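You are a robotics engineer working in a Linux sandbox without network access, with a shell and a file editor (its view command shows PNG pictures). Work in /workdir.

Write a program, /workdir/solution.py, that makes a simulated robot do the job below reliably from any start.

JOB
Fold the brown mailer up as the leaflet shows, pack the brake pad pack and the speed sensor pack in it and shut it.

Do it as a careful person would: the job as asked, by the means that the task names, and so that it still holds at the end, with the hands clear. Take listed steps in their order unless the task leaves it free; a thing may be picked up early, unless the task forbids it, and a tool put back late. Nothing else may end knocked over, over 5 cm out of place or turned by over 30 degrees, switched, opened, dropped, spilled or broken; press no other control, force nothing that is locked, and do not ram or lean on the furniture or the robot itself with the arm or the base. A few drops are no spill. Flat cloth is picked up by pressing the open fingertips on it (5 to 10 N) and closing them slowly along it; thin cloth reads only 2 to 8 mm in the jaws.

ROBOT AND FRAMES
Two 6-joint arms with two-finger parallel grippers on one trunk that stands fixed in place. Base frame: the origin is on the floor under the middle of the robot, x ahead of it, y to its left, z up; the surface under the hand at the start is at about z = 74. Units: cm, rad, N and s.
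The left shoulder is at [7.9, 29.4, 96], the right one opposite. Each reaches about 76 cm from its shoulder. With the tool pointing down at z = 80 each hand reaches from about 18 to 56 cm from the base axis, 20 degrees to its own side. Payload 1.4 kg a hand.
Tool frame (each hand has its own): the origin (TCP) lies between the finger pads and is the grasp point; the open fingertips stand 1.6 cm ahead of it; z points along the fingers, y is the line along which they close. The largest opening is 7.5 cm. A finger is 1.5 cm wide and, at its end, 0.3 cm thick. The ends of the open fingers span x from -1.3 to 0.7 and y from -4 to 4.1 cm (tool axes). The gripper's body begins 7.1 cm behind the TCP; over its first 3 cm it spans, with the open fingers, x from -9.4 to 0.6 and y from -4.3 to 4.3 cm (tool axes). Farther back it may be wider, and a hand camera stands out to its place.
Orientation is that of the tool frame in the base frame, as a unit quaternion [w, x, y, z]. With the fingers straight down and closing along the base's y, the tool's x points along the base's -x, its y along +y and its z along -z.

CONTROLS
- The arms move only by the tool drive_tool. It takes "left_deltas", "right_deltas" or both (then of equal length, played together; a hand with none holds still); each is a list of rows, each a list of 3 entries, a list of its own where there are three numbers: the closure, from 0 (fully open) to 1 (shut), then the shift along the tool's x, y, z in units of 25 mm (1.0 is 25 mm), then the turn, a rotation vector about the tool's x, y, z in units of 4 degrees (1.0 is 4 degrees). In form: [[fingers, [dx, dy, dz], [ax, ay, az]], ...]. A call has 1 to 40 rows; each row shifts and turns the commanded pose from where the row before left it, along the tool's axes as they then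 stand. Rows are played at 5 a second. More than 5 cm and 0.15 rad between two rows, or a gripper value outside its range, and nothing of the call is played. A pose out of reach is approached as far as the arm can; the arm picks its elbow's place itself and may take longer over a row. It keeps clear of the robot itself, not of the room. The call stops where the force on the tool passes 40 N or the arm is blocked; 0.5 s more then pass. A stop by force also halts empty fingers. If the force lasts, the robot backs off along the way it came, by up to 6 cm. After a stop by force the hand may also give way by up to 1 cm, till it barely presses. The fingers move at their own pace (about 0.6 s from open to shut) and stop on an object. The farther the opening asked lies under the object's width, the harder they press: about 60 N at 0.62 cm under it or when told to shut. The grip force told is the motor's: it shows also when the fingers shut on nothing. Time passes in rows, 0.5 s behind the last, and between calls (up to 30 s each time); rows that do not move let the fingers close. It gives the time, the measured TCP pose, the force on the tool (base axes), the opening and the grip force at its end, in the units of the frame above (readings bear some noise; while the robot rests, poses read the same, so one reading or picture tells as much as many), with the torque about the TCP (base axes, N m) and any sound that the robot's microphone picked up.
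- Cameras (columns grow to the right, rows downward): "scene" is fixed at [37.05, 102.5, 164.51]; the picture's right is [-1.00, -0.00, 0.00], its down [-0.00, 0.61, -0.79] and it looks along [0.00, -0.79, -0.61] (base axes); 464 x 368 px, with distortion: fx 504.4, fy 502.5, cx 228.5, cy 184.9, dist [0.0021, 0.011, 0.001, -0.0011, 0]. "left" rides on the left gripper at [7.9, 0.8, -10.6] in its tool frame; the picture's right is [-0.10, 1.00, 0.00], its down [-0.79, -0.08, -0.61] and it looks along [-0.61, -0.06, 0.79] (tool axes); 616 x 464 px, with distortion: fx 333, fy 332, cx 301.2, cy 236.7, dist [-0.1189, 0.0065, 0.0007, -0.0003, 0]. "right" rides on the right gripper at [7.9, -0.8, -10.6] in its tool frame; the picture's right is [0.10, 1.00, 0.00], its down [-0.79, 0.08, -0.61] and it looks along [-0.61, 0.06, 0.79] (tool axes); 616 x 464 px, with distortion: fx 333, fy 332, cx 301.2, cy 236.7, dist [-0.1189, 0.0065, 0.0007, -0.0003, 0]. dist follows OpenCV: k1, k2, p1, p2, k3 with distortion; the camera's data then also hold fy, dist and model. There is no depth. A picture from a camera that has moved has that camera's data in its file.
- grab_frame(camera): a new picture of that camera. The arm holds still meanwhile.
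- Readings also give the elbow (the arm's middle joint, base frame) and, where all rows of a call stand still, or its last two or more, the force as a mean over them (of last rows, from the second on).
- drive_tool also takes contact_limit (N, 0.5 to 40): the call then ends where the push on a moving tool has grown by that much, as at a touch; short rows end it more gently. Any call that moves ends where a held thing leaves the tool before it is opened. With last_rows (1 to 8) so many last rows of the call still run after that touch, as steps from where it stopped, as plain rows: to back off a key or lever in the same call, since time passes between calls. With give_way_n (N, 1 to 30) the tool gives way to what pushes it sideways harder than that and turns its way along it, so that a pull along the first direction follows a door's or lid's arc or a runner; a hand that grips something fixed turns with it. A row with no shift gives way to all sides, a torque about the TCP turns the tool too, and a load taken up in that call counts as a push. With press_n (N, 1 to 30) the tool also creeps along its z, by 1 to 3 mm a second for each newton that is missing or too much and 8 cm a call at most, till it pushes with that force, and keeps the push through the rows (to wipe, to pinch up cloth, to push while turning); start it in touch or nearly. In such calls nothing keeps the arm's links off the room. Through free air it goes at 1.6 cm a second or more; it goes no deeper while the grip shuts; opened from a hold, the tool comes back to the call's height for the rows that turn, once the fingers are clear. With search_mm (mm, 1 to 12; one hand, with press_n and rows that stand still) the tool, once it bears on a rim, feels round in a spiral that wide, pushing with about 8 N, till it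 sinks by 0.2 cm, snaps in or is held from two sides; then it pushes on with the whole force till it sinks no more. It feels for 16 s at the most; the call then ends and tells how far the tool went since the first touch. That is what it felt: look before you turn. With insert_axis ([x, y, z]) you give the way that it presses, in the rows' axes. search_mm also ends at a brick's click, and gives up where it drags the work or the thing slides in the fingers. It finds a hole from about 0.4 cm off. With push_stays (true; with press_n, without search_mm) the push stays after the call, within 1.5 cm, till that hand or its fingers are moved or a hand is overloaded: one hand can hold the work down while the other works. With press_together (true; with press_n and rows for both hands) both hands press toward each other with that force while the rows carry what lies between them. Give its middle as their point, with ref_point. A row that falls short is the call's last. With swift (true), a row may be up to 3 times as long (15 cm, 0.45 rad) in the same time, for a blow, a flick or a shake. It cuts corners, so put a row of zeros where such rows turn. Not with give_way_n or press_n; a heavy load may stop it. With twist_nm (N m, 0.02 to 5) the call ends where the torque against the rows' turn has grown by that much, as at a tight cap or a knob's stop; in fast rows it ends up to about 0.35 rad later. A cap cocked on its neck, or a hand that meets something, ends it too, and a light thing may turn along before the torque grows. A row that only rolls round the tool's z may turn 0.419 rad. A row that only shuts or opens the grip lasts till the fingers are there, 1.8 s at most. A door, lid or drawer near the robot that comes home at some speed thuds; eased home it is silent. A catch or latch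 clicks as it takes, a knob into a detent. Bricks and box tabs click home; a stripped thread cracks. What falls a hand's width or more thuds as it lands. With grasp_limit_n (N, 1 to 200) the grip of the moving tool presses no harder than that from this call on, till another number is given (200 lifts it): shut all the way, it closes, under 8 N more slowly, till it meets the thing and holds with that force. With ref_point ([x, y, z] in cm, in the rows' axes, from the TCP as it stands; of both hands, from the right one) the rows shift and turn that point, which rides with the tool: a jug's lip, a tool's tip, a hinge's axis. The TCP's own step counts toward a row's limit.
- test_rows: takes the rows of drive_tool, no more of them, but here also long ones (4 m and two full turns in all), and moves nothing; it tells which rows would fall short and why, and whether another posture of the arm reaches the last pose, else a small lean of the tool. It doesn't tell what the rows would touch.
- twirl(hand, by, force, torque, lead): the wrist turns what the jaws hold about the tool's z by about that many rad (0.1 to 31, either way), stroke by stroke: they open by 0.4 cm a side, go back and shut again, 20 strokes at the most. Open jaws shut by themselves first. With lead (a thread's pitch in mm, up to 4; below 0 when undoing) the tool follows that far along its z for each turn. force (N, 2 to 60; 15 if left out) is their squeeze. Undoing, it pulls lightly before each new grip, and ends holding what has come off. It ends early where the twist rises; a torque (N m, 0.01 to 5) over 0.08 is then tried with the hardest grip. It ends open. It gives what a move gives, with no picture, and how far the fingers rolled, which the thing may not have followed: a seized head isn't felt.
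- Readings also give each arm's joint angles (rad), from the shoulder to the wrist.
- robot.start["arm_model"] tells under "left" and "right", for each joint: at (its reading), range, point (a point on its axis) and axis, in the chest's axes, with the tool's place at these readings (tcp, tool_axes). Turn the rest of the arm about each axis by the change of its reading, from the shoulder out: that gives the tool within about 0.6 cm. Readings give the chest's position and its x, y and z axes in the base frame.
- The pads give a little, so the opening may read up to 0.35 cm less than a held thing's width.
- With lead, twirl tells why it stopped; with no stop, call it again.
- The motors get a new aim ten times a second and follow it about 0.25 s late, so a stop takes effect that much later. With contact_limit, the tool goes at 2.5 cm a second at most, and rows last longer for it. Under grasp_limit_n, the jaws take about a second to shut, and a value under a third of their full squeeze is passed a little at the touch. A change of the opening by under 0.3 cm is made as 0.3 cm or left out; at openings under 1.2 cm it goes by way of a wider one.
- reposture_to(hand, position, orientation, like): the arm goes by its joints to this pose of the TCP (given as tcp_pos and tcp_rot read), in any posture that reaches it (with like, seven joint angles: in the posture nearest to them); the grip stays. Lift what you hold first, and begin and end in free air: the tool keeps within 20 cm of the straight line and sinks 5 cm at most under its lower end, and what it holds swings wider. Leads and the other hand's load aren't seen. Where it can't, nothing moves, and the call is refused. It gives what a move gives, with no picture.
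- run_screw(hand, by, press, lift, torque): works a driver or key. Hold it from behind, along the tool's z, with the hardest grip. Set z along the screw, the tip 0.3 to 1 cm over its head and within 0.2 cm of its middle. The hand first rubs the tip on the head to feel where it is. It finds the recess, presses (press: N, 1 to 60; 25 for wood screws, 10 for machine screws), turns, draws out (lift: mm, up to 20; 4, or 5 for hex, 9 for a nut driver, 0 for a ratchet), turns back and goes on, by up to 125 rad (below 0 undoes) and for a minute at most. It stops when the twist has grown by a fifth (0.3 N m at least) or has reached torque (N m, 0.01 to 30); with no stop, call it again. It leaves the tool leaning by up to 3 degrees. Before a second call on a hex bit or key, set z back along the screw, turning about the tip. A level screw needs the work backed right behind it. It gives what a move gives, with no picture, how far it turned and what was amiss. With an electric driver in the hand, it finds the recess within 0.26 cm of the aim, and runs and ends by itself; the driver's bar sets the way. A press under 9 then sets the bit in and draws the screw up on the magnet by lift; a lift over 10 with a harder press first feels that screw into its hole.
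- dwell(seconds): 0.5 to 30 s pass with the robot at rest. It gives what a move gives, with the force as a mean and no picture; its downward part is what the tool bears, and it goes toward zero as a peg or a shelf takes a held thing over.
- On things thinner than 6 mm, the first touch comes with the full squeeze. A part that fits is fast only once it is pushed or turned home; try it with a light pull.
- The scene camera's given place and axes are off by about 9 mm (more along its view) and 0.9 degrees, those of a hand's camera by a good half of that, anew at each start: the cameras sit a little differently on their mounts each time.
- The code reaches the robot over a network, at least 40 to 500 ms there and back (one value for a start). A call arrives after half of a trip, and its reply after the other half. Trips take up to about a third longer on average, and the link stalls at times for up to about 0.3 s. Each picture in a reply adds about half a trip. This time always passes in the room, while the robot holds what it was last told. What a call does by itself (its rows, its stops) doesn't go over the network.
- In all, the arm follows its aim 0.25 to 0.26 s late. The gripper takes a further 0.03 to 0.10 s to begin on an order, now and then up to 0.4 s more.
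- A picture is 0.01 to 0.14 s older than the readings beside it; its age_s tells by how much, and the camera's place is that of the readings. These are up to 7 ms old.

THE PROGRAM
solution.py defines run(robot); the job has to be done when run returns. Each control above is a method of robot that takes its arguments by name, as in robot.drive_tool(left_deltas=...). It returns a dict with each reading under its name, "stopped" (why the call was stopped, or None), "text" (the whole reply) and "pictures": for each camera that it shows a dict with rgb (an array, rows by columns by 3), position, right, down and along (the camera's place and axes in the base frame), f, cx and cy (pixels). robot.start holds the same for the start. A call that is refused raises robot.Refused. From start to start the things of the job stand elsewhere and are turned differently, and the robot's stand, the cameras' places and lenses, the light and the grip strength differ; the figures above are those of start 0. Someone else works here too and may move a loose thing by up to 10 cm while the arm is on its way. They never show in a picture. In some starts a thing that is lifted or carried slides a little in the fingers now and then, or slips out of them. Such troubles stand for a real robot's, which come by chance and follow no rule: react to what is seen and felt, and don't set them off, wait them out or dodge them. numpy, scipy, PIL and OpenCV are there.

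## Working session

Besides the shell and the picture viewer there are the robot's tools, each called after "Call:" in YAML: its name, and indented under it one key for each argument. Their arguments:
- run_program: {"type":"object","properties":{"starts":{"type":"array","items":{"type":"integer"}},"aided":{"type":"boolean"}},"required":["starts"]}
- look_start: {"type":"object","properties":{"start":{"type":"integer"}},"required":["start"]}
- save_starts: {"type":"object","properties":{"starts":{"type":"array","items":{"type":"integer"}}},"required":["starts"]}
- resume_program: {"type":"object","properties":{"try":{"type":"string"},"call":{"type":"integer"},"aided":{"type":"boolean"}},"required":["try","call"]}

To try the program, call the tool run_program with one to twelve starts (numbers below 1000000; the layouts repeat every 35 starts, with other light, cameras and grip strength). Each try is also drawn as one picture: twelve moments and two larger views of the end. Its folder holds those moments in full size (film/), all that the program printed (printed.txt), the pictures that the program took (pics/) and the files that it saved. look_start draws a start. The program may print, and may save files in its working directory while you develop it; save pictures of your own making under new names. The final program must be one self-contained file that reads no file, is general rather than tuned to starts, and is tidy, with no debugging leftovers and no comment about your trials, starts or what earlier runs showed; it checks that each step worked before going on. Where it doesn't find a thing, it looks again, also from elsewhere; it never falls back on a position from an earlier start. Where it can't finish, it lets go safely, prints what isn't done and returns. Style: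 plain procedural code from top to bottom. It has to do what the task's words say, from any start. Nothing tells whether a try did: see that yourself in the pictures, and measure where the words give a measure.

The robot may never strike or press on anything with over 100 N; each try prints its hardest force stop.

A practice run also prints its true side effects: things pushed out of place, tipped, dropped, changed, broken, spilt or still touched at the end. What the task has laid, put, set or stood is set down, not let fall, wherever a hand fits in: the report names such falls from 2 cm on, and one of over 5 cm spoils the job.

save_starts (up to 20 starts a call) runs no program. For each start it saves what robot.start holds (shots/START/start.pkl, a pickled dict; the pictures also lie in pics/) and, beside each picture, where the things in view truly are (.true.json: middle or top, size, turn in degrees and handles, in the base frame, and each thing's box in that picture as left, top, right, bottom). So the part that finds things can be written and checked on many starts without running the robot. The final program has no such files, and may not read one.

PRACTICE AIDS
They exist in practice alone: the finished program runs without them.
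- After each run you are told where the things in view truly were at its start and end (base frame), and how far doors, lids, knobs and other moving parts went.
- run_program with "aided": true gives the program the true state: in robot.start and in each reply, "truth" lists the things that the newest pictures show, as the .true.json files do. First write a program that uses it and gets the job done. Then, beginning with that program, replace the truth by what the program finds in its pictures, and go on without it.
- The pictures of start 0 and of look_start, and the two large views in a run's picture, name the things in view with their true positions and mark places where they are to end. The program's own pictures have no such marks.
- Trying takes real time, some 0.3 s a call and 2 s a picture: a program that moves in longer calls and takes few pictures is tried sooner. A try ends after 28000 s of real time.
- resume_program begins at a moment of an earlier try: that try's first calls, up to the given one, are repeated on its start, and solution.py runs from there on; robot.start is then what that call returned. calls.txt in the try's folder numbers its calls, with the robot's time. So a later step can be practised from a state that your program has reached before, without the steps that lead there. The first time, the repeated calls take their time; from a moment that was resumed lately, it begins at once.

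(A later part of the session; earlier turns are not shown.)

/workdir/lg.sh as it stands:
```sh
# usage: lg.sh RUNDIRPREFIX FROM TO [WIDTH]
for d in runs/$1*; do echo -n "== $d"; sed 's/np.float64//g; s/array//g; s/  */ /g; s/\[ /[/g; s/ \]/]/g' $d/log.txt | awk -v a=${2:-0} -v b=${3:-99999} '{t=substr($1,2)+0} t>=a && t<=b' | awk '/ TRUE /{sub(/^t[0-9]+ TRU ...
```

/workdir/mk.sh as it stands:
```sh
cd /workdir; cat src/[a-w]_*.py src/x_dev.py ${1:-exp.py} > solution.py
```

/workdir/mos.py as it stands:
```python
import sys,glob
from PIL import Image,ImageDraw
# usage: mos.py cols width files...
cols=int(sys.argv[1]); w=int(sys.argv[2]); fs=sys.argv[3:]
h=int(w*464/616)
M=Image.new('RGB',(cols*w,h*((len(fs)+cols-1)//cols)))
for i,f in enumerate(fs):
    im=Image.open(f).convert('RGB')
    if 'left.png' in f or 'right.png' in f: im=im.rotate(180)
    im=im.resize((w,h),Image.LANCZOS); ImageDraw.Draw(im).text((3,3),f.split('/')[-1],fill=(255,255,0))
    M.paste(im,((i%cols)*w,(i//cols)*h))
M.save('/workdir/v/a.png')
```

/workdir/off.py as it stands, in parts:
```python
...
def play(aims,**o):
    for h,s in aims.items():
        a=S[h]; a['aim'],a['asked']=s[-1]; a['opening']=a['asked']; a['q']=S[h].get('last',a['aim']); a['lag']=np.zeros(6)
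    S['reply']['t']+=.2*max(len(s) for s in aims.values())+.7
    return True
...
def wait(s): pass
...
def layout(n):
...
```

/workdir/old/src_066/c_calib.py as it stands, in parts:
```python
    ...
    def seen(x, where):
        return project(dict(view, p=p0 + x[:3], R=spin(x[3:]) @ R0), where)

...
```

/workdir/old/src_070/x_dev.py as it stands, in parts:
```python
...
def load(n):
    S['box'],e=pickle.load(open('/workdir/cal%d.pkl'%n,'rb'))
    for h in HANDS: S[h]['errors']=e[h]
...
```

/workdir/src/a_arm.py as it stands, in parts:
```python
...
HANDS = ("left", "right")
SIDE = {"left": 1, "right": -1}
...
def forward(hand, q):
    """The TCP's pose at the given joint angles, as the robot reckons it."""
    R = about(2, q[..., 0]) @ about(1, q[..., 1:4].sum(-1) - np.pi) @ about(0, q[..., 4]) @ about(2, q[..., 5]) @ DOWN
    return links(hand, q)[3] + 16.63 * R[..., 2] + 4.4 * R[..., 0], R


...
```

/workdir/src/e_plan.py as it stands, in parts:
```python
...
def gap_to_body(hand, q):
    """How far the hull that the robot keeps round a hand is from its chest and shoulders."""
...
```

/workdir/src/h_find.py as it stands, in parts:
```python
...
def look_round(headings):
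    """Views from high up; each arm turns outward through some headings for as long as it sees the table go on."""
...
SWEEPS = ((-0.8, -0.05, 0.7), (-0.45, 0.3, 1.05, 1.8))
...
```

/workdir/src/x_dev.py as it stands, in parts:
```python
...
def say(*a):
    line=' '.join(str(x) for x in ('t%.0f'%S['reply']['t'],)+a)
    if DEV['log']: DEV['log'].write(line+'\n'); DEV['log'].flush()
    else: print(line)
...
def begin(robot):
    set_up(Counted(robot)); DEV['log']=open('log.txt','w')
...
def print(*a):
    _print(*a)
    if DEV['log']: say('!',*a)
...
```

```bash
cd /workdir; cat > t.py <<'E'
import pickle,glob,numpy as np
np.set_printoptions(precision=0,suppress=True,linewidth=200)
for d in sorted(glob.glob('runs/107_start1')):
    for h in ('right',):
        P=[];seen=set()
        for f in sorted(glob.glob(d+'/obs_*.pkl')):
            S=pickle.load(open(f,'rb'))['S']; a=S[h]
            if a['force'].any() or a['load']: continue
            k=tuple(a['q'].round(3))
            if k in seen: continue
            seen.add(k); print(f[-8:-4],np.degrees(a['q']),(a['aim']-a['q'])*1e3)
E
python3 t.py; cat src/h_find.py
```

```text
0026 [-40.  -5.  87.  81.  -0.  -0.] [-11. -23. -73. -51. -23.  24.]
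0037 [-39.  22. 106.  74.  60. -64.] [ 16. -50.  17. -25.  11.  -9.]
0053 [-38.  21. 106.  73.  60. -64.] [ 12. -43.   7. -18.   2.  -5.]
0072 [-39.  22. 106.  75.  60. -63.] [  3. -54. -20.  13.   9. -19.]
0094 [-39.  22. 106.  74.  60. -63.] [  3. -54.   9.  23.   7. -16.]
0112 [-39.  19. 105.  78.  59. -62.] [  2. -10.  35. -39.  16. -45.]
0136 [-39.  20. 105.  77.  59. -62.] [  3. -19.  33. -27.  18. -48.]
0139 [-39.  20. 105.  77.  59. -62.] [  4. -17.  31. -29.  18. -46.]
0142 [ 9. 63. 46. 53. -0. 59.] [  6.  62. -42. -21. -22.  13.]
0155 [-27.  19. 105.  77.  60. -62.] [  9. -10.   1. -36.  14. -49.]
0158 [-27.  19. 105.  77.  60. -62.] [  9.  -9.   4. -36.  14. -49.]
0162 [16. 65. 42. 57.  8. 94.] [  8.  66. -46.  -8. -15.  14.]
0173 [-26.  19. 105.  77.  60. -62.] [  2.  -3.  -4. -31.  14. -41.]
0196 [-28.  20. 107.  74.  59. -64.] [  1. -12. -39.  29.  28.  -9.]
0199 [ 14.  36. 112.  21.  27. -50.] [  8.  23.  -8. -12. -12.  23.]
0242 [-28.  19. 107.  74.  59. -65.] [  5.  -2. -34.  32.  25.   7.]
0245 [-28.  19. 107.  74.  59. -65.] [  7.  -0. -32.  32.  25.   7.]
0261 [-28.  19. 107.  74.  59. -65.] [  7.   4. -29.  30.  23.   9.]
0265 [-28.  19. 107.  74.  59. -65.] [  9.   5. -29.  30.  23.  10.]
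0277 [-28.  19. 106.  74.  59. -65.] [  9.   7. -27.  30.  21.  10.]
0280 [ 10.  36. 113.   1.  29. -16.] [ 6. 25. -9. -1. -4. 26.]
0296 [-27.  19. 108.  73.  59. -65.] [ -3.   4. -51.  43.  27.  15.]
0299 [  7.  44.  99.  32.  28. -97.] [  9.  30. -41. -11. -10.  -4.]
0311 [-28.  19. 108.  73.  59. -63.] [  7.  -3. -21.  34.  28.  23.]
0314 [  7.  36. 113.   3.  30. -13.] [ 10.  21. -10.  -6.  -2.  25.]
0328 [-27.  19. 107.  73.  59. -65.] [ -5.   2. -44.  37.  25.  11.]
0331 [10. 43. 98. 29. 39. 18.] [  9.  29. -46.  -2. -11.  26.]
0346 [-27.  19. 108.  73.  59. -65.] [ -1.  -3. -14.  37.  23.   3.]


# ---------------------------------------------------------------- finding things

def from_above(views):
    """Maps of the table's plane: light, yellow, red, card, and whether it was seen."""
    total = np.zeros((5,) + GRID.shape[:2])
    for view in views:
        uv, rays = project(view, GRID), GRID - view["p"]
        ahead = rays @ view["R"][:, 2] > 0.55 * np.linalg.norm(rays, axis=-1)
        weight = ahead * (sample(view["clear"], uv) > 0.99) * (40 / np.linalg.norm(rays, axis=-1)) ** 6
        total += weight * np.array([sample(view[layer], uv) for layer in ("light", "yellow", "red", "card")] + [1 + 0 * weight])
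    return total / (total[4] + 1e-9)


def look_round(headings):
    """Views from high up; each arm turns outward through some headings for as long as it sees the table go on."""
    def high(hand, heading, pitch):
        return posture_stop(hand, [heading, -0.2 * pitch, 1.68 - 0.6 * pitch, 1.46 - 0.2 * pitch, 0, 0])

    for hand in sorted(HANDS, key=lambda hand: SIDE[hand] * pose_of(hand)[0][1]):
        travel(hand, high(hand, headings[0], 0))
    views = []
    for hand in HANDS:
        for k, heading in enumerate(headings):
            ahead = ([6, 30] + np.outer(range(25, 50), [np.cos(heading), np.sin(heading)])) * [1, SIDE[hand]]
            light, _, _, _, seen = from_above(views)
            if k and np.mean(((light > -0.9) * seen)[cell(ahead)]) < 0.25:
                break
            for pitch in (0.36, 0) if k % 2 else (0, 0.36):
                travel(hand, high(hand, heading, pitch))
                views.append(look(hand))
    return [developed(view) for view in views]


def find_blank(views):
    """The pose at which the flat blank's shape covers the most card, and how well it matches there."""
    _, _, _, card, seen = from_above(views)
    votes, found = (np.clip(4 * card - 2, -1, 1) * seen).astype(np.float32), []
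    for heading in range(-180, 180, 4):
        shape = np.zeros((260, 260), np.float32)
        for panel in PANELS.values():
            corners = panel["corners"] @ turn("z", heading)[:2, :2].T
            cv2.fillPoly(shape, [(4 * corners[:, ::-1] + 130).astype(np.int32)], 1)
        shape = cv2.resize(shape, (65, 65), interpolation=cv2.INTER_AREA)
        match = cv2.filter2D(votes, -1, shape, borderType=cv2.BORDER_CONSTANT) / shape.sum()
        found.append((match.max(), *GRID.reshape(-1, 3)[match.argmax(), :2], heading))
    return np.array(max(found)[1:]), max(found)[0]


def map_table(views):
    """Notes how far each place is inside the table's edge, and how far from things that are no part of the job."""
    light, yellow, red, _, seen = from_above(views)
    blank = np.min([gap for _, gap in gaps_to_card(to_mailer(GRID), FLAT)], 0) < 2.5
    plain = (light > -0.5) & (seen > 0.5) & (np.hypot(yellow, red) < 0.09)
    S["inside"] = -distance_out(hull_of(largest(opened(plain | blank & (yellow > 0.2), 5))))
    foreign = opened(~blank & (yellow > 0.12) & (yellow > red), 2)
    count, labels = cv2.connectedComponents(grown(foreign, 13).astype(np.uint8))
    things = [hull_of(foreign & (labels == k)) for k in range(1, count) if foreign[labels == k].sum() > 40]
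    S["apart"] = distance_out(np.any(things + [0 * blank], 0)) - 4


def sight_pack(name, view, floor=TABLE, slack=0.1):
    """A pack's pose from the outline of its colour in a view, with by how many cm that misses."""
    pixels = np.argwhere(view["paints"][name])[:, ::-1]
    if len(pixels) < 40:
        return {"miss": 99}
    rays = rays_through(view, pixels) @ view["R"].T
    places = view["p"] + rays * ((floor + 1.5 - view["p"][2]) / np.minimum(rays[:, 2:], -0.01))
    near = (np.linalg.norm(places - view["p"], axis=1) < 90) & ((S["inside"][cell(places)] > -3) | (floor > TABLE))
    near &= near.any() and np.linalg.norm(places - np.median(places[near], 0), axis=1) < 9
    if near.sum() < 40:
        return {"miss": 99}
    ways = np.array([np.cos(np.arange(24) * np.pi / 12), np.sin(np.arange(24) * np.pi / 12)])
    extent, middle = (pixels[near] @ ways).max(0) - 0.4, places[near].mean(0)
    pixel, sights = np.linalg.norm(middle - view["p"]) / view["f"], []

    def misses(x, size):
        corners = (np.array(list(np.ndindex(2, 2, 2))) - [0.5, 0.5, 0]) * size @ turn("z", x[3]).T + x[:3]
        return np.r_[((project(view, corners) @ ways).max(0) - extent) * pixel, 0.2 * (x[2] - floor) / slack]

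    for size in (PACKS[name], PACKS[name][[0, 2, 1]]):
        for yaw in (0, 60, 120):
            best = least_squares(misses, [*middle[:2], floor, yaw], x_scale=[1, 1, 1, 15], max_nfev=15, args=(size,))
            sights.append({"at": best.x[:3], "yaw": best.x[3], "size": size, "miss": np.sqrt(np.mean(best.fun ** 2)) + pixel + 0.1 * (size[2] > 2)})
    return min(sights, key=lambda sight: sight["miss"])


def note_pack(name, views):
    """Notes where a pack lies, if one of some views shows it well; else it counts as lost."""
    sight = min([sight_pack(name, view) for view in views], key=lambda sight: sight["miss"])
    S["packs"].pop(name, None)
    if sight["miss"] < 0.8:
        S["packs"][name] = sight
    return name in S["packs"]


SWEEPS = ((-0.8, -0.05, 0.7), (-0.45, 0.3, 1.05, 1.8))


def survey():
    """Finds the blank, the table and the packs, and with the blank as a gauge the arms' errors."""
    views, unknown = [], S["spread"]
    for headings in SWEEPS:
        views += look_round(headings)
        S["box"], match = find_blank(views)
        S["spread"] = unknown
        if match > 0.35 and track(views, stir=2.5):
            for hand in HANDS:
                fit_fingers(hand, [view for view in views if view["hand"] == hand])
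            views = [developed(view) for view in views]
            map_table(views)
            if all([note_pack(name, views) for name in PACKS]):
                return
        S["box"] = np.array([200.0, 0, 0])
    raise Hitch("could not find the mailer and both packs")
```

```bash
cd /workdir; cat > exp.py <<'E'
def run(robot):
    begin(robot); out=[]
    P=[[0.3,0.36,1.85,1.2,-0.8,1.0],[0.2,-0.05,1.5,1.3,0,0],[0.1,0.35,1.2,1.2,0.3,0.5],[0.2,0.7,0.8,1.0,0,-0.5],[0.1,0.95,0.5,0.6,0.5,0],[0.1,0.4,1.9,0.0,0.5,0],[0.1,0.5,1.5,-0.5,0,1],[0.1,0.0,2.2,0.5,-0.4,1]]
    def goto(q,n):
        play({h:[(a,7.5) for a in np.linspace(S[h]['aim'],np.array(q)*[SIDE[h],1,1,1,SIDE[h],SIDE[h]],n+1)[1:]] for h in HANDS})
    for q in P:
        q=np.array(q)
        for d in ([1,1,-1,1,1,1],[-1,-1,1,-1,-1,-1]):
            d=np.array(d)
            goto(q-0.16*d,8); goto(q,6)
            out.append({h:(S[h]['aim'].copy(),S[h]['q'].copy(),d*[SIDE[h],1,1,1,SIDE[h],SIDE[h]]) for h in HANDS})
    pickle.dump(out,open('fr.pkl','wb'))
E
sh mk.sh; cat > t.py <<'E'
exec(open('off.py').read())
layout(1)
P=[[0.3,0.36,1.85,1.2,-0.8,1.0],[0.2,-0.05,1.5,1.3,0,0],[0.1,0.35,1.2,1.2,0.3,0.5],[0.2,0.7,0.8,1.0,0,-0.5],[0.1,0.95,0.5,0.6,0.5,0],[0.1,0.4,1.9,0.0,0.5,0],[0.1,0.5,1.5,-0.5,0,1],[0.1,0.0,2.2,0.5,-0.4,1]]
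d=np.array([1,1,-1,1,1,1])*.16
for q in P: print([forward('left',np.array(q)+k*d)[0] for k in (-1,0,1)],gap_to_body('left',np.array(q)))
E
python3 t.py
```

```text
[array([33.9, 18.3, 98.2]), array([37. , 24.4, 95.8]), array([38. , 31.1, 93.2])] 17.42772380536826
[array([ 35. ,  29.2, 108.1]), array([ 34.8,  35.8, 107.4]), array([ 33.2,  42.3, 106.9])] 17.027495901498366
[array([ 46.4,  28.4, 105.8]), array([ 46.5,  37. , 103.7]), array([ 44.6,  45.4, 101.9])] 25.220682968107486
[array([ 60.5,  32.2, 107. ]), array([ 58.8,  42.9, 102.3]), array([54.4, 52.6, 98.1])] 34.27628245193318
[array([ 70.9,  32.3, 112.2]), array([ 69.4,  44.4, 106.2]), array([ 64.9,  55.6, 100.7])] 42.27850452074392
[array([53.7, 33.4, 93.8]), array([53. , 42.7, 90.5]), array([50. , 51.7, 87.5])] 22.471977819392094
[array([ 64.5,  20.6, 118.6]), array([ 69.6,  32.7, 113.8]), array([ 71.2,  46. , 108.2])] 46.15369540064265
[array([35.1, 16.6, 94.6]), array([39.1, 23.4, 92.6]), array([41. , 31.2, 90.3])] 17.911000777964283
```

Call:
run_program:
  starts: [1,3,4,6]

```text
start 1: the program ran to its end; ended at 88 s after 32 calls; force stops 0; side effects: none; picture: runs/111_start1/film.png
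truly, at the start (base frame, cm): brown mailer middle [49.8, -9.5, 74.1], turned -114.0 degrees; brake pad pack middle [40.8, 19.3, 74.8], turned -9.0 degrees; brown mailer inside top [50.2, -9.7, 74.3], turned -114.0 degrees; speed sensor pack middle [54.4, -38.2, 74.8], turned 180.0 degrees; brown mailer right front ear middle [37.5, -16.5, 74.1], turned to -0.0 degrees (shut 90.0, open 0.0); brown mailer right inner wall middle [42.2, -26.5, 74.1], turned to 0.0 degrees (shut 90.0, open 0.0); brown mailer right wall top middle [43.5, -23.6, 74.1], turned to 0.0 degrees (shut 90.0, open 0.0); brown mailer right outer wall middle [44.8, -20.7, 74.1], turned to -0.0 degrees (shut 90.0, open 0.0); brown mailer front wall middle [42.1, -6.0, 74.1], turned to 0.0 degrees (shut 90.0, open 0.0); brown mailer right back ear middle [52.8, -23.4, 74.1], turned to 0.0 degrees (shut 90.0, open 0.0); brown mailer left front ear middle [46.9, 4.4, 74.1], turned to -0.0 degrees (shut 90.0, open 0.0); brown mailer back wall middle [57.7, -13.0, 74.1], turned to -0.0 degrees (shut 90.0, open 0.0); brown mailer right lid wing middle [61.2, -25.9, 74.1], turned to 0.0 degrees (shut 90.0, open 0.0); brown mailer left outer wall middle [54.9, 1.7, 74.1], turned to -0.0 degrees (shut 90.0, open 0.0); brown mailer left wall top middle [56.2, 4.6, 74.1], turned to 0.0 degrees (shut 90.0, open 0.0); brown mailer left inner wall middle [57.5, 7.5, 74.1], turned to 0.0 degrees (shut 90.0, open 0.0)
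truly, at the end (base frame, cm): brown mailer middle [49.8, -9.5, 74.1], turned -114.0 degrees; brake pad pack middle [40.8, 19.3, 74.8], turned -9.0 degrees; brown mailer inside top [50.2, -9.7, 74.3], turned -114.0 degrees; speed sensor pack middle [54.4, -38.2, 74.8], turned 180.0 degrees; brown mailer right inner wall middle [42.2, -26.5, 74.1], turned to 0.0 degrees (shut 90.0, open 0.0); brown mailer right wall top middle [43.5, -23.6, 74.1], turned to 0.0 degrees (shut 90.0, open 0.0); brown mailer right outer wall middle [44.8, -20.7, 74.1], turned to -0.0 degrees (shut 90.0, open 0.0); brown mailer right front ear middle [37.5, -16.5, 74.1], turned to -0.0 degrees (shut 90.0, open 0.0); brown mailer right back ear middle [52.8, -23.4, 74.1], turned to 0.0 degrees (shut 90.0, open 0.0); brown mailer front wall middle [42.1, -6.0, 74.1], turned to 0.0 degrees (shut 90.0, open 0.0); brown mailer back wall middle [57.7, -13.0, 74.1], turned to -0.0 degrees (shut 90.0, open 0.0); brown mailer left front ear middle [46.9, 4.4, 74.1], turned to -0.0 degrees (shut 90.0, open 0.0); brown mailer right lid wing middle [61.2, -25.9, 74.1], turned to 0.0 degrees (shut 90.0, open 0.0); brown mailer left inner wall middle [57.5, 7.5, 74.1], turned to 0.0 degrees (shut 90.0, open 0.0); brown mailer left wall top middle [56.2, 4.6, 74.1], turned to 0.0 degrees (shut 90.0, open 0.0); brown mailer lid middle [65.3, -16.5, 74.1], turned to -0.0 degrees (shut 90.0, open 0.0)
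truly, parts that move: brown mailer right front ear turns from 90 (shut) to 0 (open) degrees: -0 at the start, -0 to -0 on the way, -0 at the end; brown mailer right inner wall turns from 90 (shut) to 0 (open) degrees: 0 at the start, 0 to 0 on the way, 0 at the end; brown mailer right wall top turns from 90 (shut) to 0 (open) degrees: 0 at the start, 0 to 0 on the way, 0 at the end; brown mailer right outer wall turns from 90 (shut) to 0 (open) degrees: -0 at the start, -0 to -0 on the way, -0 at the end; brown mailer front wall turns from 90 (shut) to 0 (open) degrees: 0 at the start, 0 to 0 on the way, 0 at the end; brown mailer right back ear turns from 90 (shut) to 0 (open) degrees: 0 at the start, 0 to 0 on the way, 0 at the end; brown mailer left front ear turns from 90 (shut) to 0 (open) degrees: -0 at the start, -0 to -0 on the way, -0 at the end; brown mailer back wall turns from 90 (shut) to 0 (open) degrees: -0 at the start, -0 to -0 on the way, -0 at the end

start 3: the program ran to its end; ended at 73 s after 32 calls; force stops 0; side effects: none; picture: runs/111_start3/film.png
truly, at the start (base frame, cm): brown mailer middle [45.9, -7.3, 74.1], turned 99.0 degrees; brake pad pack middle [37.6, 42.4, 74.8], turned -130.0 degrees; brown mailer inside top [45.5, -7.4, 74.3], turned 99.0 degrees; speed sensor pack middle [32.6, -32.7, 74.8], turned -109.0 degrees; brown mailer lid middle [29.2, -10.0, 74.1], turned to -0.0 degrees (shut 90.0, open 0.0); brown mailer left lid wing middle [30.7, -20.2, 74.1], turned to 0.0 degrees (shut 90.0, open 0.0); brown mailer back wall middle [37.4, -8.7, 74.1], turned to -0.0 degrees (shut 90.0, open 0.0); brown mailer tuck flap middle [21.2, -11.3, 74.1], turned to -0.0 degrees (shut 90.0, open 0.0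); brown mailer left back ear middle [39.4, -20.0, 74.1], turned to 0.0 degrees (shut 90.0, open 0.0); brown mailer right lid wing middle [27.5, 0.2, 74.1], turned to 0.0 degrees (shut 90.0, open 0.0); brown mailer right back ear middle [35.8, 2.7, 74.1], turned to 0.0 degrees (shut 90.0, open 0.0); brown mailer left outer wall middle [47.8, -19.4, 74.1], turned to -0.0 degrees (shut 90.0, open 0.0); brown mailer left wall top middle [48.3, -22.6, 74.1], turned to 0.0 degrees (shut 90.0, open 0.0); brown mailer left inner wall middle [48.8, -25.8, 74.1], turned to 0.0 degrees (shut 90.0, open 0.0); brown mailer right outer wall middle [44.0, 4.8, 74.1], turned to -0.0 degrees (shut 90.0, open 0.0); brown mailer front wall middle [54.3, -6.0, 74.1], turned to 0.0 degrees (shut 90.0, open 0.0)
truly, at the end (base frame, cm): brown mailer middle [45.9, -7.3, 74.1], turned 99.0 degrees; brake pad pack middle [37.6, 42.4, 74.8], turned -130.0 degrees; brown mailer inside top [45.5, -7.4, 74.3], turned 99.0 degrees; speed sensor pack middle [32.6, -32.7, 74.8], turned -109.0 degrees; brown mailer left back ear middle [39.4, -20.0, 74.1], turned to 0.0 degrees (shut 90.0, open 0.0); brown mailer left lid wing middle [30.7, -20.2, 74.1], turned to 0.0 degrees (shut 90.0, open 0.0); brown mailer left wall top middle [48.3, -22.6, 74.1], turned to 0.0 degrees (shut 90.0, open 0.0); brown mailer left outer wall middle [47.8, -19.4, 74.1], turned to -0.0 degrees (shut 90.0, open 0.0); brown mailer left inner wall middle [48.8, -25.8, 74.1], turned to 0.0 degrees (shut 90.0, open 0.0); brown mailer back wall middle [37.4, -8.7, 74.1], turned to -0.0 degrees (shut 90.0, open 0.0); brown mailer right inner wall middle [43.0, 11.1, 74.1], turned to 0.0 degrees (shut 90.0, open 0.0);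 brown mailer lid middle [29.2, -10.0, 74.1], turned to -0.0 degrees (shut 90.0, open 0.0); brown mailer left front ear middle [56.0, -17.4, 74.1], turned to -0.0 degrees (shut 90.0, open 0.0); brown mailer right wall top middle [43.5, 7.9, 74.1], turned to 0.0 degrees (shut 90.0, open 0.0); brown mailer tuck flap middle [21.2, -11.3, 74.1], turned to -0.0 degrees (shut 90.0, open 0.0); brown mailer right outer wall middle [44.0, 4.8, 74.1], turned to -0.0 degrees (shut 90.0, open 0.0)
truly, parts that move: brown mailer lid turns from 90 (shut) to 0 (open) degrees: -0 at the start, -0 to -0 on the way, -0 at the end; brown mailer left lid wing turns from 90 (shut) to 0 (open) degrees: 0 at the start, 0 to 0 on the way, 0 at the end; brown mailer back wall turns from 90 (shut) to 0 (open) degrees: -0 at the start, -0 to -0 on the way, -0 at the end; brown mailer tuck flap turns from 90 (shut) to 0 (open) degrees: -0 at the start, -0 to -0 on the way, -0 at the end; brown mailer left back ear turns from 90 (shut) to 0 (open) degrees: 0 at the start, 0 to 0 on the way, 0 at the end; brown mailer right lid wing turns from 90 (shut) to 0 (open) degrees: 0 at the start, 0 to 0 on the way, 0 at the end; brown mailer right back ear turns from 90 (shut) to 0 (open) degrees: 0 at the start, 0 to 0 on the way, 0 at the end; brown mailer left outer wall turns from 90 (shut) to 0 (open) degrees: -0 at the start, -0 to -0 on the way, -0 at the end

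start 4: the program ran to its end; ended at 77 s after 32 calls; force stops 1, the hardest at 40 N; side effects: none; picture: runs/111_start4/film.png
truly, at the start (base frame, cm): brown mailer middle [45.1, -20.3, 74.1], turned 153.0 degrees; brake pad pack middle [61.9, -4.9, 74.8], turned -6.0 degrees; brown mailer inside top [45.0, -20.6, 74.3], turned 153.0 degrees; speed sensor pack middle [31.7, -59.2, 74.8], turned -96.0 degrees; brown mailer tuck flap middle [33.9, -42.5, 74.1], turned to -0.0 degrees (shut 90.0, open 0.0); brown mailer right lid wing middle [28.2, -30.8, 74.1], turned to 0.0 degrees (shut 90.0, open 0.0); brown mailer lid middle [37.5, -35.4, 74.1], turned to -0.0 degrees (shut 90.0, open 0.0); brown mailer back wall middle [41.3, -27.9, 74.1], turned to -0.0 degrees (shut 90.0, open 0.0); brown mailer right back ear middle [31.1, -22.6, 74.1], turned to 0.0 degrees (shut 90.0, open 0.0); brown mailer left lid wing middle [46.7, -40.1, 74.1], turned to 0.0 degrees (shut 90.0, open 0.0); brown mailer left back ear middle [51.6, -33.0, 74.1], turned to 0.0 degrees (shut 90.0, open 0.0); brown mailer right outer wall middle [34.2, -14.7, 74.1], turned to -0.0 degrees (shut 90.0, open 0.0); brown mailer right wall top middle [31.3, -13.3, 74.1], turned to -0.0 degrees (shut 90.0, open 0.0); brown mailer right inner wall middle [28.5, -11.8, 74.1], turned to -0.0 degrees (shut 90.0, open 0.0); brown mailer left outer wall middle [56.1, -25.8, 74.1], turned to -0.0 degrees (shut 90.0, open 0.0); brown mailer left wall top middle [59.0, -27.3, 74.1], turned to 0.0 degrees (shut 90.0, open 0.0)
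truly, at the end (base frame, cm): brown mailer middle [45.1, -20.3, 74.1], turned 153.0 degrees; brake pad pack middle [61.9, -4.9, 74.8], turned -6.0 degrees; brown mailer inside top [45.0, -20.6, 74.3], turned 153.0 degrees; speed sensor pack middle [31.7, -59.2, 74.8], turned -96.0 degrees; brown mailer back wall middle [41.3, -27.9, 74.1], turned to -0.0 degrees (shut 90.0, open 0.0); brown mailer right back ear middle [31.1, -22.6, 74.1], turned to 0.0 degrees (shut 90.0, open 0.0); brown mailer right outer wall middle [34.2, -14.7, 74.1], turned to -0.0 degrees (shut 90.0, open 0.0); brown mailer lid middle [37.5, -35.4, 74.1], turned to -0.0 degrees (shut 90.0, open 0.0); brown mailer left back ear middle [51.6, -33.0, 74.1], turned to 0.0 degrees (shut 90.0, open 0.0); brown mailer right lid wing middle [28.2, -30.8, 74.1], turned to 0.0 degrees (shut 90.0, open 0.0); brown mailer front wall middle [49.0, -12.7, 74.1], turned to 0.0 degrees (shut 90.0, open 0.0); brown mailer right wall top middle [31.3, -13.3, 74.1], turned to -0.0 degrees (shut 90.0, open 0.0); brown mailer left outer wall middle [56.1, -25.8, 74.1], turned to -0.0 degrees (shut 90.0, open 0.0); brown mailer right front ear middle [38.7, -7.6, 74.1], turned to -0.0 degrees (shut 90.0, open 0.0); brown mailer left lid wing middle [46.7, -40.1, 74.1], turned to 0.0 degrees (shut 90.0, open 0.0); brown mailer right inner wall middle [28.5, -11.8, 74.1], turned to -0.0 degrees (shut 90.0, open 0.0)
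truly, parts that move: brown mailer tuck flap turns from 90 (shut) to 0 (open) degrees: -0 at the start, -0 to -0 on the way, -0 at the end; brown mailer right lid wing turns from 90 (shut) to 0 (open) degrees: 0 at the start, 0 to 0 on the way, 0 at the end; brown mailer lid turns from 90 (shut) to 0 (open) degrees: -0 at the start, -0 to -0 on the way, -0 at the end; brown mailer back wall turns from 90 (shut) to 0 (open) degrees: -0 at the start, -0 to -0 on the way, -0 at the end; brown mailer right back ear turns from 90 (shut) to 0 (open) degrees: 0 at the start, 0 to 0 on the way, 0 at the end; brown mailer left lid wing turns from 90 (shut) to 0 (open) degrees: 0 at the start, 0 to 0 on the way, 0 at the end; brown mailer left back ear turns from 90 (shut) to 0 (open) degrees: 0 at the start, 0 to 0 on the way, 0 at the end; brown mailer right outer wall turns from 90 (shut) to 0 (open) degrees: -0 at the start, -0 to -0 on the way, -0 at the end

start 6: the program ran to its end; ended at 78 s after 32 calls; force stops 0; side effects: none; picture: runs/111_start6/film.png
truly, at the start (base frame, cm): brown mailer middle [43.7, -11.3, 74.1], turned -117.0 degrees; brake pad pack middle [55.4, 14.2, 74.8], turned -55.0 degrees; brown mailer inside top [44.1, -11.5, 74.3], turned -117.0 degrees; speed sensor pack middle [52.9, -39.2, 74.8], turned 157.0 degrees; brown mailer right inner wall middle [35.2, -27.9, 74.1], turned to 0.0 degrees (shut 90.0, open 0.0); folded riding shorts middle [48.8, 69.0, 76.4], turned -89.0 degrees; brown mailer right wall top middle [36.7, -25.1, 74.1], turned to 0.0 degrees (shut 90.0, open 0.0); folded riding shorts middle [48.1, 69.3, 74.8], turned -91.0 degrees; brown mailer right outer wall middle [38.1, -22.2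, 74.1], turned to -0.0 degrees (shut 90.0, open 0.0); brown mailer right back ear middle [46.0, -25.4, 74.1], turned to 0.0 degrees (shut 90.0, open 0.0)
truly, at the end (base frame, cm): brown mailer middle [43.7, -11.3, 74.1], turned -117.0 degrees; brake pad pack middle [55.4, 14.2, 74.8], turned -55.0 degrees; brown mailer inside top [44.1, -11.5, 74.3], turned -117.0 degrees; speed sensor pack middle [52.9, -39.2, 74.8], turned 157.0 degrees; brown mailer right outer wall middle [38.1, -22.2, 74.1], turned to -0.0 degrees (shut 90.0, open 0.0); brown mailer right wall top middle [36.7, -25.1, 74.1], turned to 0.0 degrees (shut 90.0, open 0.0); brown mailer right inner wall middle [35.2, -27.9, 74.1], turned to 0.0 degrees (shut 90.0, open 0.0); brown mailer right back ear middle [46.0, -25.4, 74.1], turned to 0.0 degrees (shut 90.0, open 0.0); brown mailer right front ear middle [31.0, -17.7, 74.1], turned to -0.0 degrees (shut 90.0, open 0.0); brown mailer back wall middle [51.4, -15.2, 74.1], turned to -0.0 degrees (shut 90.0, open 0.0); brown mailer right lid wing middle [54.2, -28.3, 74.1], turned to 0.0 degrees (shut 90.0, open 0.0); brown mailer front wall middle [36.2, -7.4, 74.1], turned to 0.0 degrees (shut 90.0, open 0.0); brown mailer lid middle [58.8, -19.0, 74.1], turned to -0.0 degrees (shut 90.0, open 0.0); brown mailer left front ear middle [41.5, 2.8, 74.1], turned to -0.0 degrees (shut 90.0, open 0.0); brown mailer left inner wall middle [52.2, 5.3, 74.1], turned to 0.0 degrees (shut 90.0, open 0.0); brown mailer left wall top middle [50.8, 2.5, 74.1], turned to 0.0 degrees (shut 90.0, open 0.0)
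truly, parts that move: brown mailer right inner wall turns from 90 (shut) to 0 (open) degrees: 0 at the start, 0 to 0 on the way, 0 at the end; brown mailer right wall top turns from 90 (shut) to 0 (open) degrees: 0 at the start, 0 to 0 on the way, 0 at the end; brown mailer right outer wall turns from 90 (shut) to 0 (open) degrees: -0 at the start, -0 to -0 on the way, -0 at the end; brown mailer right back ear turns from 90 (shut) to 0 (open) degrees: 0 at the start, 0 to 0 on the way, 0 at the end; brown mailer right front ear turns from 90 (shut) to 0 (open) degrees: -0 at the start, -0 to -0 on the way, -0 at the end; brown mailer front wall turns from 90 (shut) to 0 (open) degrees: 0 at the start, 0 to 0 on the way, 0 at the end; brown mailer back wall turns from 90 (shut) to 0 (open) degrees: -0 at the start, -0 to -0 on the way, -0 at the end; brown mailer left front ear turns from 90 (shut) to 0 (open) degrees: -0 at the start, -0 to -0 on the way, -0 at the end
```

```bash
cd /workdir; cat > t.py <<'E'
import pickle,glob,numpy as np
np.set_printoptions(precision=0,suppress=True,linewidth=220)
def load(q):
    pitch = q[1] + q[2] + q[3] - np.pi
    wrist = -np.sin(pitch) * (7.4 + 5.6 * np.cos(q[4]))
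    elbow = wrist + 50.4 * np.sin(q[1] + q[2] - 0.2402)
    shoulder = elbow + 92.4 * np.sin(q[1])
    return np.array([shoulder,elbow,wrist,10*np.sin(q[4])*np.cos(pitch)])
for d in sorted(glob.glob('runs/111_*')):
    o=pickle.load(open(d+'/fr.pkl','rb'))
    for h in ('left','right'):
        A=np.array([(x[h][0]-x[h][1])*1e3 for x in o]); sg=np.array([x[h][2] for x in o])
        fr=(A[::2]*sg[::2]+A[1::2]*sg[1::2])/2; bias=(A[::2]+A[1::2])/2
        if d.endswith('1') and h=='left': print('load',[load(np.array([x[h][0] for x in o[::2]]).T)[j] for j in range(4)])
        print(d[-1],h[0],'fr',*[fr[:,j] for j in range(6)]); print('    bias',*[bias[:,j] for j in range(6)])
E
python3 t.py | sed 's/\.//g; s/  */ /g'
```

```text
load [array([ 76, 47, 85, 115, 133, 90, 107, 52]), array([43, 52, 54, 56, 58, 54, 62, 52]), array([-3, 5, 5, 8, 11, 9, 13, 5]), array([-7, 0, 3, 0, 2, 3, -0, -4])]
1 l fr [8 6 5 4 1 5 4 6] [27 19 28 33 49 25 33 24] [23 21 22 19 39 16 27 24] [33 32 29 25 45 29 32 32] [19 21 17 15 19 19 19 17] [17 21 20 16 19 17 21 19]
 bias [3 0 1 3 2 1 3 1] [ -2 -1 -8 -11 -8 -4 -6 0] [-1 -5 2 6 -7 -4 -2 -7] [ 3 -1 -5 -4 3 1 -0 -0] [ 2 -0 -0 -3 3 3 -3 -2] [ 0 2 0 -3 2 0 2 0]
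1 r fr [ 8 11 7 5 3 6 7 7] [23 14 22 32 22 28 30 20] [19 17 15 22 -2 23 26 22] [23 25 22 25 11 28 27 28] [20 18 18 16 19 22 18 20] [19 21 22 17 18 22 22 20]
 bias [-1 -2 -2 -1 -4 -3 -2 -2] [-3 -6 -8 -1 2 -3 -5 -4] [ -5 3 -1 -11 -26 -3 -3 -2] [ 1 -3 0 3 18 0 -2 -3] [-2 -0 1 0 2 0 -1 3] [-1 0 2 2 -4 2 -1 1]
3 l fr [ 7 10 6 4 4 8 4 10] [23 17 24 26 29 24 30 20] [ 19 20 20 17 -14 18 25 20] [26 28 28 26 20 26 27 29] [26 21 22 24 22 22 23 22] [19 18 21 19 20 19 21 22]
 bias [0 3 1 2 2 3 3 2] [ -3 -2 -1 3 12 -11 -17 -8] [ -2 -4 -7 -18 -24 37 45 28] [ -1 2 3 10 21 -24 -23 -11] [ 0 -0 1 0 2 -0 -1 3] [ 5 2 1 -1 1 -5 -2 -3]
3 r fr [7 8 8 5 2 6 4 8] [23 21 27 30 25 26 29 20] [19 21 21 17 11 19 21 16] [28 30 30 29 24 32 30 31] [26 20 22 23 24 23 24 25] [21 18 19 19 18 20 21 21]
 bias [ 2 0 0 0 0 -1 0 0] [-4 -5 -7 -5 1 -3 -5 -4] [ -2 -1 -1 -2 -12 1 -1 11] [ -2 -2 -2 -1 6 -24 -14 -32] [ 2 2 2 -2 -1 -0 -2 1] [-3 -1 1 -1 -4 -1 -2 -3]
4 l fr [ 9 10 6 5 4 4 2 8] [24 16 25 28 14 27 25 22] [ 18 17 20 12 -11 24 23 19] [32 30 28 25 20 34 36 30] [26 22 23 20 16 28 24 24] [18 16 18 15 14 20 19 17]
 bias [ 0 3 1 3 3 2 -0 -1] [-3 -3 -7 -5 27 5 10 12] [ -1 -5 0 -6 -60 -8 -15 -6] [ 0 4 1 3 30 10 11 -10] [-2 1 0 -1 2 6 12 -1] [-0 -0 3 0 4 8 3 15]
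4 r fr [7 7 4 3 1 4 5 7] [26 17 27 27 5 29 30 20] [20 23 21 14 24 18 22 22] [24 25 22 18 -4 23 21 27] [25 22 20 21 24 24 21 23] [19 22 22 18 12 22 20 23]
 bias [ 2 1 -2 -2 -3 0 -9 -2] [-5 -2 -2 -1 51 22 48 25] [ -1 -3 -8 -13 -55 -6 -28 -35] [ -2 3 4 8 60 89 78 103] [ 1 -3 -3 3 5 5 3 16] [ -5 -4 -2 -0 -7 -20 -15 -12]
6 l fr [6 9 5 4 4 4 4 6] [21 16 30 32 25 28 32 22] [ 19 19 27 21 -12 24 28 21] [25 26 30 28 18 28 29 25] [26 25 22 22 21 25 21 24] [20 19 18 21 20 20 18 21]
 bias [1 3 1 2 3 2 3 1] [-1 -5 -4 2 -2 -3 -3 -4] [ -5 -1 -3 -15 -20 -6 -10 -3] [ 3 0 1 10 7 2 7 0] [ 0 -3 -1 0 1 -0 2 -1] [2 0 0 1 1 1 6 2]
6 r fr [5 7 5 2 2 5 3 3] [23 18 26 33 33 29 30 19] [18 20 24 29 23 21 24 18] [28 30 29 34 31 30 30 28] [20 18 15 19 17 19 20 23] [20 19 19 22 20 24 22 24]
 bias [ 2 -1 1 1 -1 -1 -2 -1] [-3 -5 -4 -0 -3 -6 -5 -2] [ -6 2 -4 -11 -12 -1 -1 -3] [ 6 -2 -1 4 6 2 -2 1] [-2 4 2 0 -1 2 2 2] [ 1 2 1 0 -4 -0 -4 0]
```

```bash
cd /workdir; for s in 1 2 4 5; do sh lg.sh 107_start$s 0 9999 260 | grep -A1 -E "STOP|==" | grep -E "STOP|==| at " | grep -v "left the tool" | head -8; done; sh lg.sh 111 0 9999 260; sed -n 1,27p runs/107_start1/calls.txt | tr '\n' ';'
```

```text
== runs/107_start1
== runs/107_start2
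== runs/107_start4
t970 STOP row 2 (left hand): the force on the tool passed its limit at 40 N (the readings 
t970 at left [42. -1.4 74.7] [-8.5 -0.3 0.7] q [-0.8 0.7 1.8 0. 0.5 0.7] F [-2.9 -0.7 2.5] want [-0. -1.5 0.] dings are from after the stop); the commanded pose is now the measured one
== runs/107_start5
== runs/111_start1
== runs/111_start3
t48 STOP row 8 (left hand): the arm was blocked 
t48 at left [52.8 34.9 89.5] [-147.2 34.9 15.5] q [-0.1 0.3 2.1 -0.1 0.4 -0.1] F [-5.8 0. -2.5] want [0. 0. 0.] ured one
== runs/111_start4
t46 STOP row 8 (right hand): the force on the tool passed its limit at 40 N (the reading 
t46 at right [64.7 -55.5 94.] [-135.3 -55.5 20.] q [-0.3 1.1 0.4 0.8 -0.6 -0.1] F [-12.4 3.2 -7.3] want [0. 0. 0.] adings are from after the stop); the commanded pose is now the measured one
== runs/111_start6
1 2.6 s drive_tool;2 5.8 s drive_tool;3 7.3 s drive_tool;4 7.8 s grab_frame;5 10.1 s drive_tool;6 10.6 s grab_frame;7 13.8 s drive_tool;8 14.2 s grab_frame;9 16.5 s drive_tool;10 17.0 s grab_frame;11 20.1 s drive_tool;12 20.5 s grab_frame;13 22.8 s drive_tool;14 23.3 s grab_frame;15 25.0 s drive_tool;16 25.4 s grab_frame;17 27.7 s drive_tool;18 28.2 s grab_frame;19 30.9 s drive_tool;20 31.4 s grab_frame;21 33.7 s drive_tool;22 34.4 s grab_frame;23 37.3 s drive_tool;24 37.8 s grab_frame;25 40.2 s drive_tool;26 40.7 s grab_frame;27 48.8 s drive_tool;
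```

```bash
cd /workdir; ls runs/107_start1/film | head -20 | tr '\n' ' '; ls runs/107_start1/pics | head -40 | tr '\n' ' '; python3 mos.py 3 520 shots/1/pics/000_scene.png runs/107_start1/pics/0{24,26}_right.png
```

```text
00_0s.png 01_37s.png 02_71s.png 03_114s.png 04_143s.png 05_202s.png 06_251s.png 07_364s.png 08_462s.png 09_645s.png 10_764s.png 11_863s.png 000_left.json 000_left.png 000_right.json 000_right.png 000_scene.json 000_scene.png 005_left.json 005_left.png 007_left.json 007_left.png 010_left.json 010_left.png 012_left.json 012_left.png 015_left.json 015_left.png 017_left.json 017_left.png 019_right.json 019_right.png 022_right.json 022_right.png 025_right.json 025_right.png 027_right.json 027_right.png 030_right.json 030_right.png 032_right.json 032_right.png 038_left.json 038_left.png 046_left.json 046_left.png 047_right.json 047_right.png 050_left.json 050_left.png 063_left.json 063_left.png Traceback (most recent call last):
  File "/workdir/mos.py", line 8, in <module>
    im=Image.open(f).convert('RGB')
       ~~~~~~~~~~^^^
    fp = builtins.open(filename, "rb")
FileNotFoundError: [Errno 2] No such file or directory: 'runs/107_start1/pics/024_right.png'
```

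View /workdir/v/a.png

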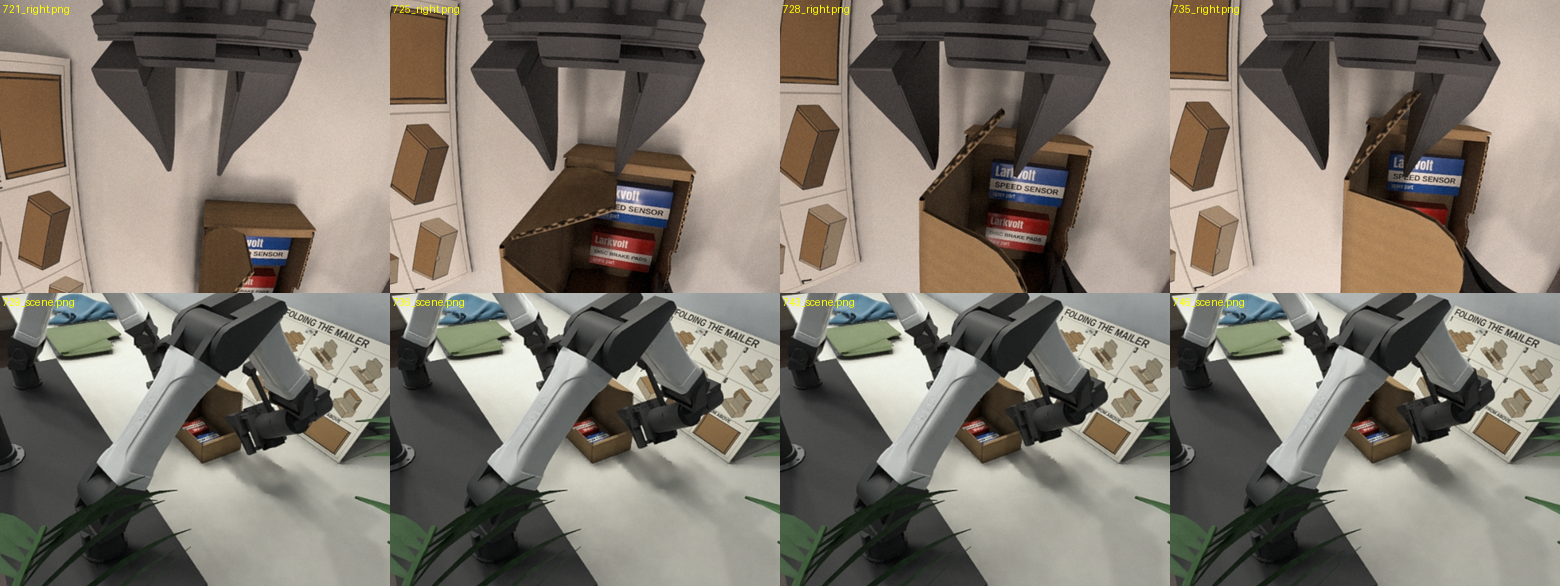

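```bash
cd /workdir; python3 mos.py 4 400 shots/1/pics/000_scene.png runs/107_start1/film/01_37s.png runs/107_start1/pics/0{30,32}_right.png; cat runs/107_start1/pics/032_right.json | cut -c1-600
```

```text
{"position": [17.39, -40.68, 115.14], "right": [0.5676, 0.8228, -0.0279], "down": [0.4896, -0.3102, 0.8149], "along": [0.6618, -0.4763, -0.5789], "f": 333.0, "cx": 301.2, "cy": 236.7, "fy": 332.0, "dist": [-0.1189, 0.0065, 0.0007, -0.0003, 0], "model": "radial", "age_s": 0.053}
```

View /workdir/v/a.png

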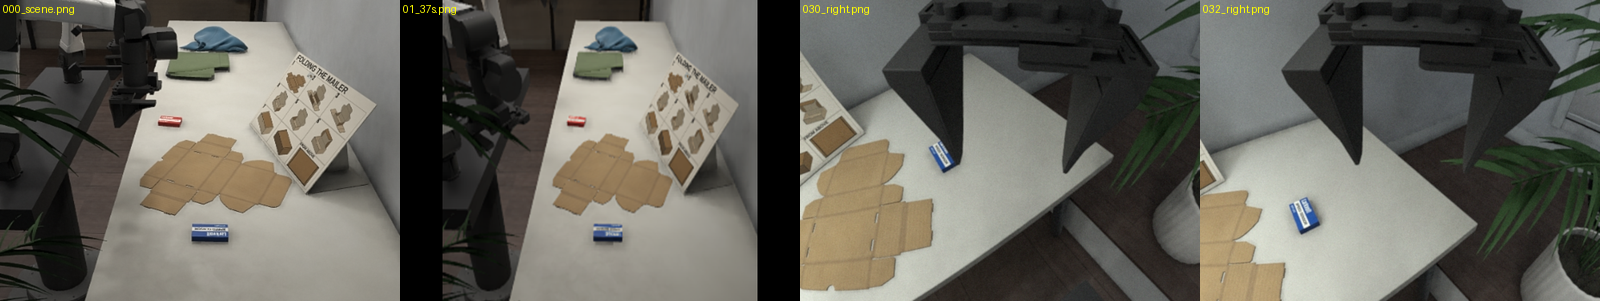

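```bash
cd /workdir; cat > exp.py <<'E'
_play=play
def play(aims):
    ok=_play(aims)
    for h in aims: say(h[0],np.degrees(S[h]['q']).round(),((S[h]['aim']-S[h]['q'])*1e3).round(),S['reply'][h+'_wrist_force'],[l[:200] for l in S['reply']['text'].split('\n')[:1]])
    return ok
def run(robot):
    begin(robot); look_round(SWEEPS[0]); wait(1); say((S['right']['aim']-S['right']['q'])*1e3); say(S['reply']['text'])
E
sh mk.sh
```

```text
(no output)
```

Call:
run_program:
  starts: [1]
  aided: true

```text
start 1: the program ran to its end; ended at 43 s after 27 calls; force stops 0; side effects: palm is still touched; picture: runs/112_start1/film.png
truly, at the start (base frame, cm): brown mailer middle [49.8, -9.5, 74.1], turned -114.0 degrees; brake pad pack middle [40.8, 19.3, 74.8], turned -9.0 degrees; brown mailer inside top [50.2, -9.7, 74.3], turned -114.0 degrees; speed sensor pack middle [54.4, -38.2, 74.8], turned 180.0 degrees; brown mailer right front ear middle [37.5, -16.5, 74.1], turned to -0.0 degrees (shut 90.0, open 0.0); brown mailer right inner wall middle [42.2, -26.5, 74.1], turned to 0.0 degrees (shut 90.0, open 0.0); brown mailer right wall top middle [43.5, -23.6, 74.1], turned to 0.0 degrees (shut 90.0, open 0.0); brown mailer right outer wall middle [44.8, -20.7, 74.1], turned to -0.0 degrees (shut 90.0, open 0.0); brown mailer front wall middle [42.1, -6.0, 74.1], turned to 0.0 degrees (shut 90.0, open 0.0); brown mailer right back ear middle [52.8, -23.4, 74.1], turned to 0.0 degrees (shut 90.0, open 0.0); brown mailer left front ear middle [46.9, 4.4, 74.1], turned to -0.0 degrees (shut 90.0, open 0.0); brown mailer back wall middle [57.7, -13.0, 74.1], turned to -0.0 degrees (shut 90.0, open 0.0); brown mailer right lid wing middle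 [61.2, -25.9, 74.1], turned to 0.0 degrees (shut 90.0, open 0.0); brown mailer left outer wall middle [54.9, 1.7, 74.1], turned to -0.0 degrees (shut 90.0, open 0.0); brown mailer left wall top middle [56.2, 4.6, 74.1], turned to 0.0 degrees (shut 90.0, open 0.0); brown mailer left inner wall middle [57.5, 7.5, 74.1], turned to 0.0 degrees (shut 90.0, open 0.0)
truly, at the end (base frame, cm): brown mailer middle [49.8, -9.5, 74.1], turned -114.0 degrees; brake pad pack middle [40.8, 19.3, 74.8], turned -9.0 degrees; brown mailer inside top [50.2, -9.7, 74.3], turned -114.0 degrees; speed sensor pack middle [54.4, -38.2, 74.8], turned 180.0 degrees; brown mailer right inner wall middle [42.2, -26.5, 74.1], turned to 0.0 degrees (shut 90.0, open 0.0); brown mailer right wall top middle [43.5, -23.6, 74.1], turned to 0.0 degrees (shut 90.0, open 0.0)
truly, parts that move: brown mailer right front ear turns from 90 (shut) to 0 (open) degrees: -0 at the start, -0 to -0 on the way, -0 at the end; brown mailer right inner wall turns from 90 (shut) to 0 (open) degrees: 0 at the start, 0 to 0 on the way, 0 at the end; brown mailer right wall top turns from 90 (shut) to 0 (open) degrees: 0 at the start, 0 to 0 on the way, 0 at the end; brown mailer right outer wall turns from 90 (shut) to 0 (open) degrees: -0 at the start, -0 to -0 on the way, -0 at the end; brown mailer front wall turns from 90 (shut) to 0 (open) degrees: 0 at the start, 0 to 0 on the way, 0 at the end; brown mailer right back ear turns from 90 (shut) to 0 (open) degrees: 0 at the start, 0 to 0 on the way, 0 at the end; brown mailer left front ear turns from 90 (shut) to 0 (open) degrees: -0 at the start, -0 to -0 on the way, -0 at the end; brown mailer back wall turns from 90 (shut) to 0 (open) degrees: -0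 at the start, -0 to -0 on the way, -0 at the end
```

```bash
cd /workdir; sh lg.sh 112 0 9999 260 | head -20
```

```text
== runs/112_start1
t3 l [-46. -1. 96. 84. 0. -0.] [-6. -20. 20. 14. 17. -21.] [6.3, -5.1, 4.3] ['t: 2.6']
t6 r [46. -0. 96. 84. 0. 0.] [4. -25. 22. 14. 16. 18.] [6.4, 5.2, 4.3] ['t: 5.8']
t7 l [-46. 0. 96. 84. -0. 0.] [1. 23. 17. -28. -16. 19.] [-0.3, 0.1, 4.0] ['t: 7.3']
t10 l [-45. -5. 84. 80. -0. -0.] [-1. -18. -15. -27. 16. -11.] [0.0, -0.4, -2.8] ['t: 10.1']
t14 l [-3. -3. 83. 79. 2. 1.] [4. 14. 24. -21. -6. -1.] [-0.8, 0.1, 4.8] ['t: 13.5']
t17 l [-3. 1. 96. 84. -1. -1.] [-10. 9. 24. 21. -15. -8.] [1.4, 1.1, 2.6] ['t: 16.6']
t20 l [40. -1. 96. 84. 1. 1.] [9. -21. 15. -11. 10. 3.] [3.7, 3.2, 3.2] ['t: 20.1']
t23 l [40. -5. 84. 79. -1. -1.] [6. -16. -19. -25. -15. -14.] [1.3, -1.6, -3.0] ['t: 22.9']
t25 r [46. 0. 96. 83. -0. -0.] [-10. 18. 12. -14. -16. -17.] [-1.3, 1.0, 3.5] ['t: 25.0']
t28 r [46. -5. 84. 79. 0. 0.] [-7. -13. -19. -20. 21. 18.] [-1.9, 0.4, -4.4] ['t: 27.7']
t31 r [3. -3. 84. 80. -0. -0.] [-11. 11. -19. 17. 11. -13.] [-6.0, 0.3, -7.4] ['t: 30.9']
t34 r [3. 1. 96. 84. 0. -0.] [-6. 11. 20. 17. 18. 9.] [0.6, 2.2, 2.7] ['t: 33.7']
t37 r [-37. -3. 96. 84. 6. -1.] [-61. 17. 13. -35. -123. 37.] [11.0, 13.4, 7.0] ['t: 37.1']
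t40 r [-41. -4. 86. 81. -0. 0.] [-0. -25. -59. -53. -18. 22.] [0.4, 8.9, -14.9] ['t: 39.9']
t43 [0.8 -25.5 -57.5 -47.3 -16.1 21.5]
t43 t: 42.7
left_tcp_pos: [27.08, 47.75, 109.21]
left_tcp_rot: [0.184, -0.332, 0.923, 0.062]
left_wrist_force: [1.9, 0.1, -1.6]
```

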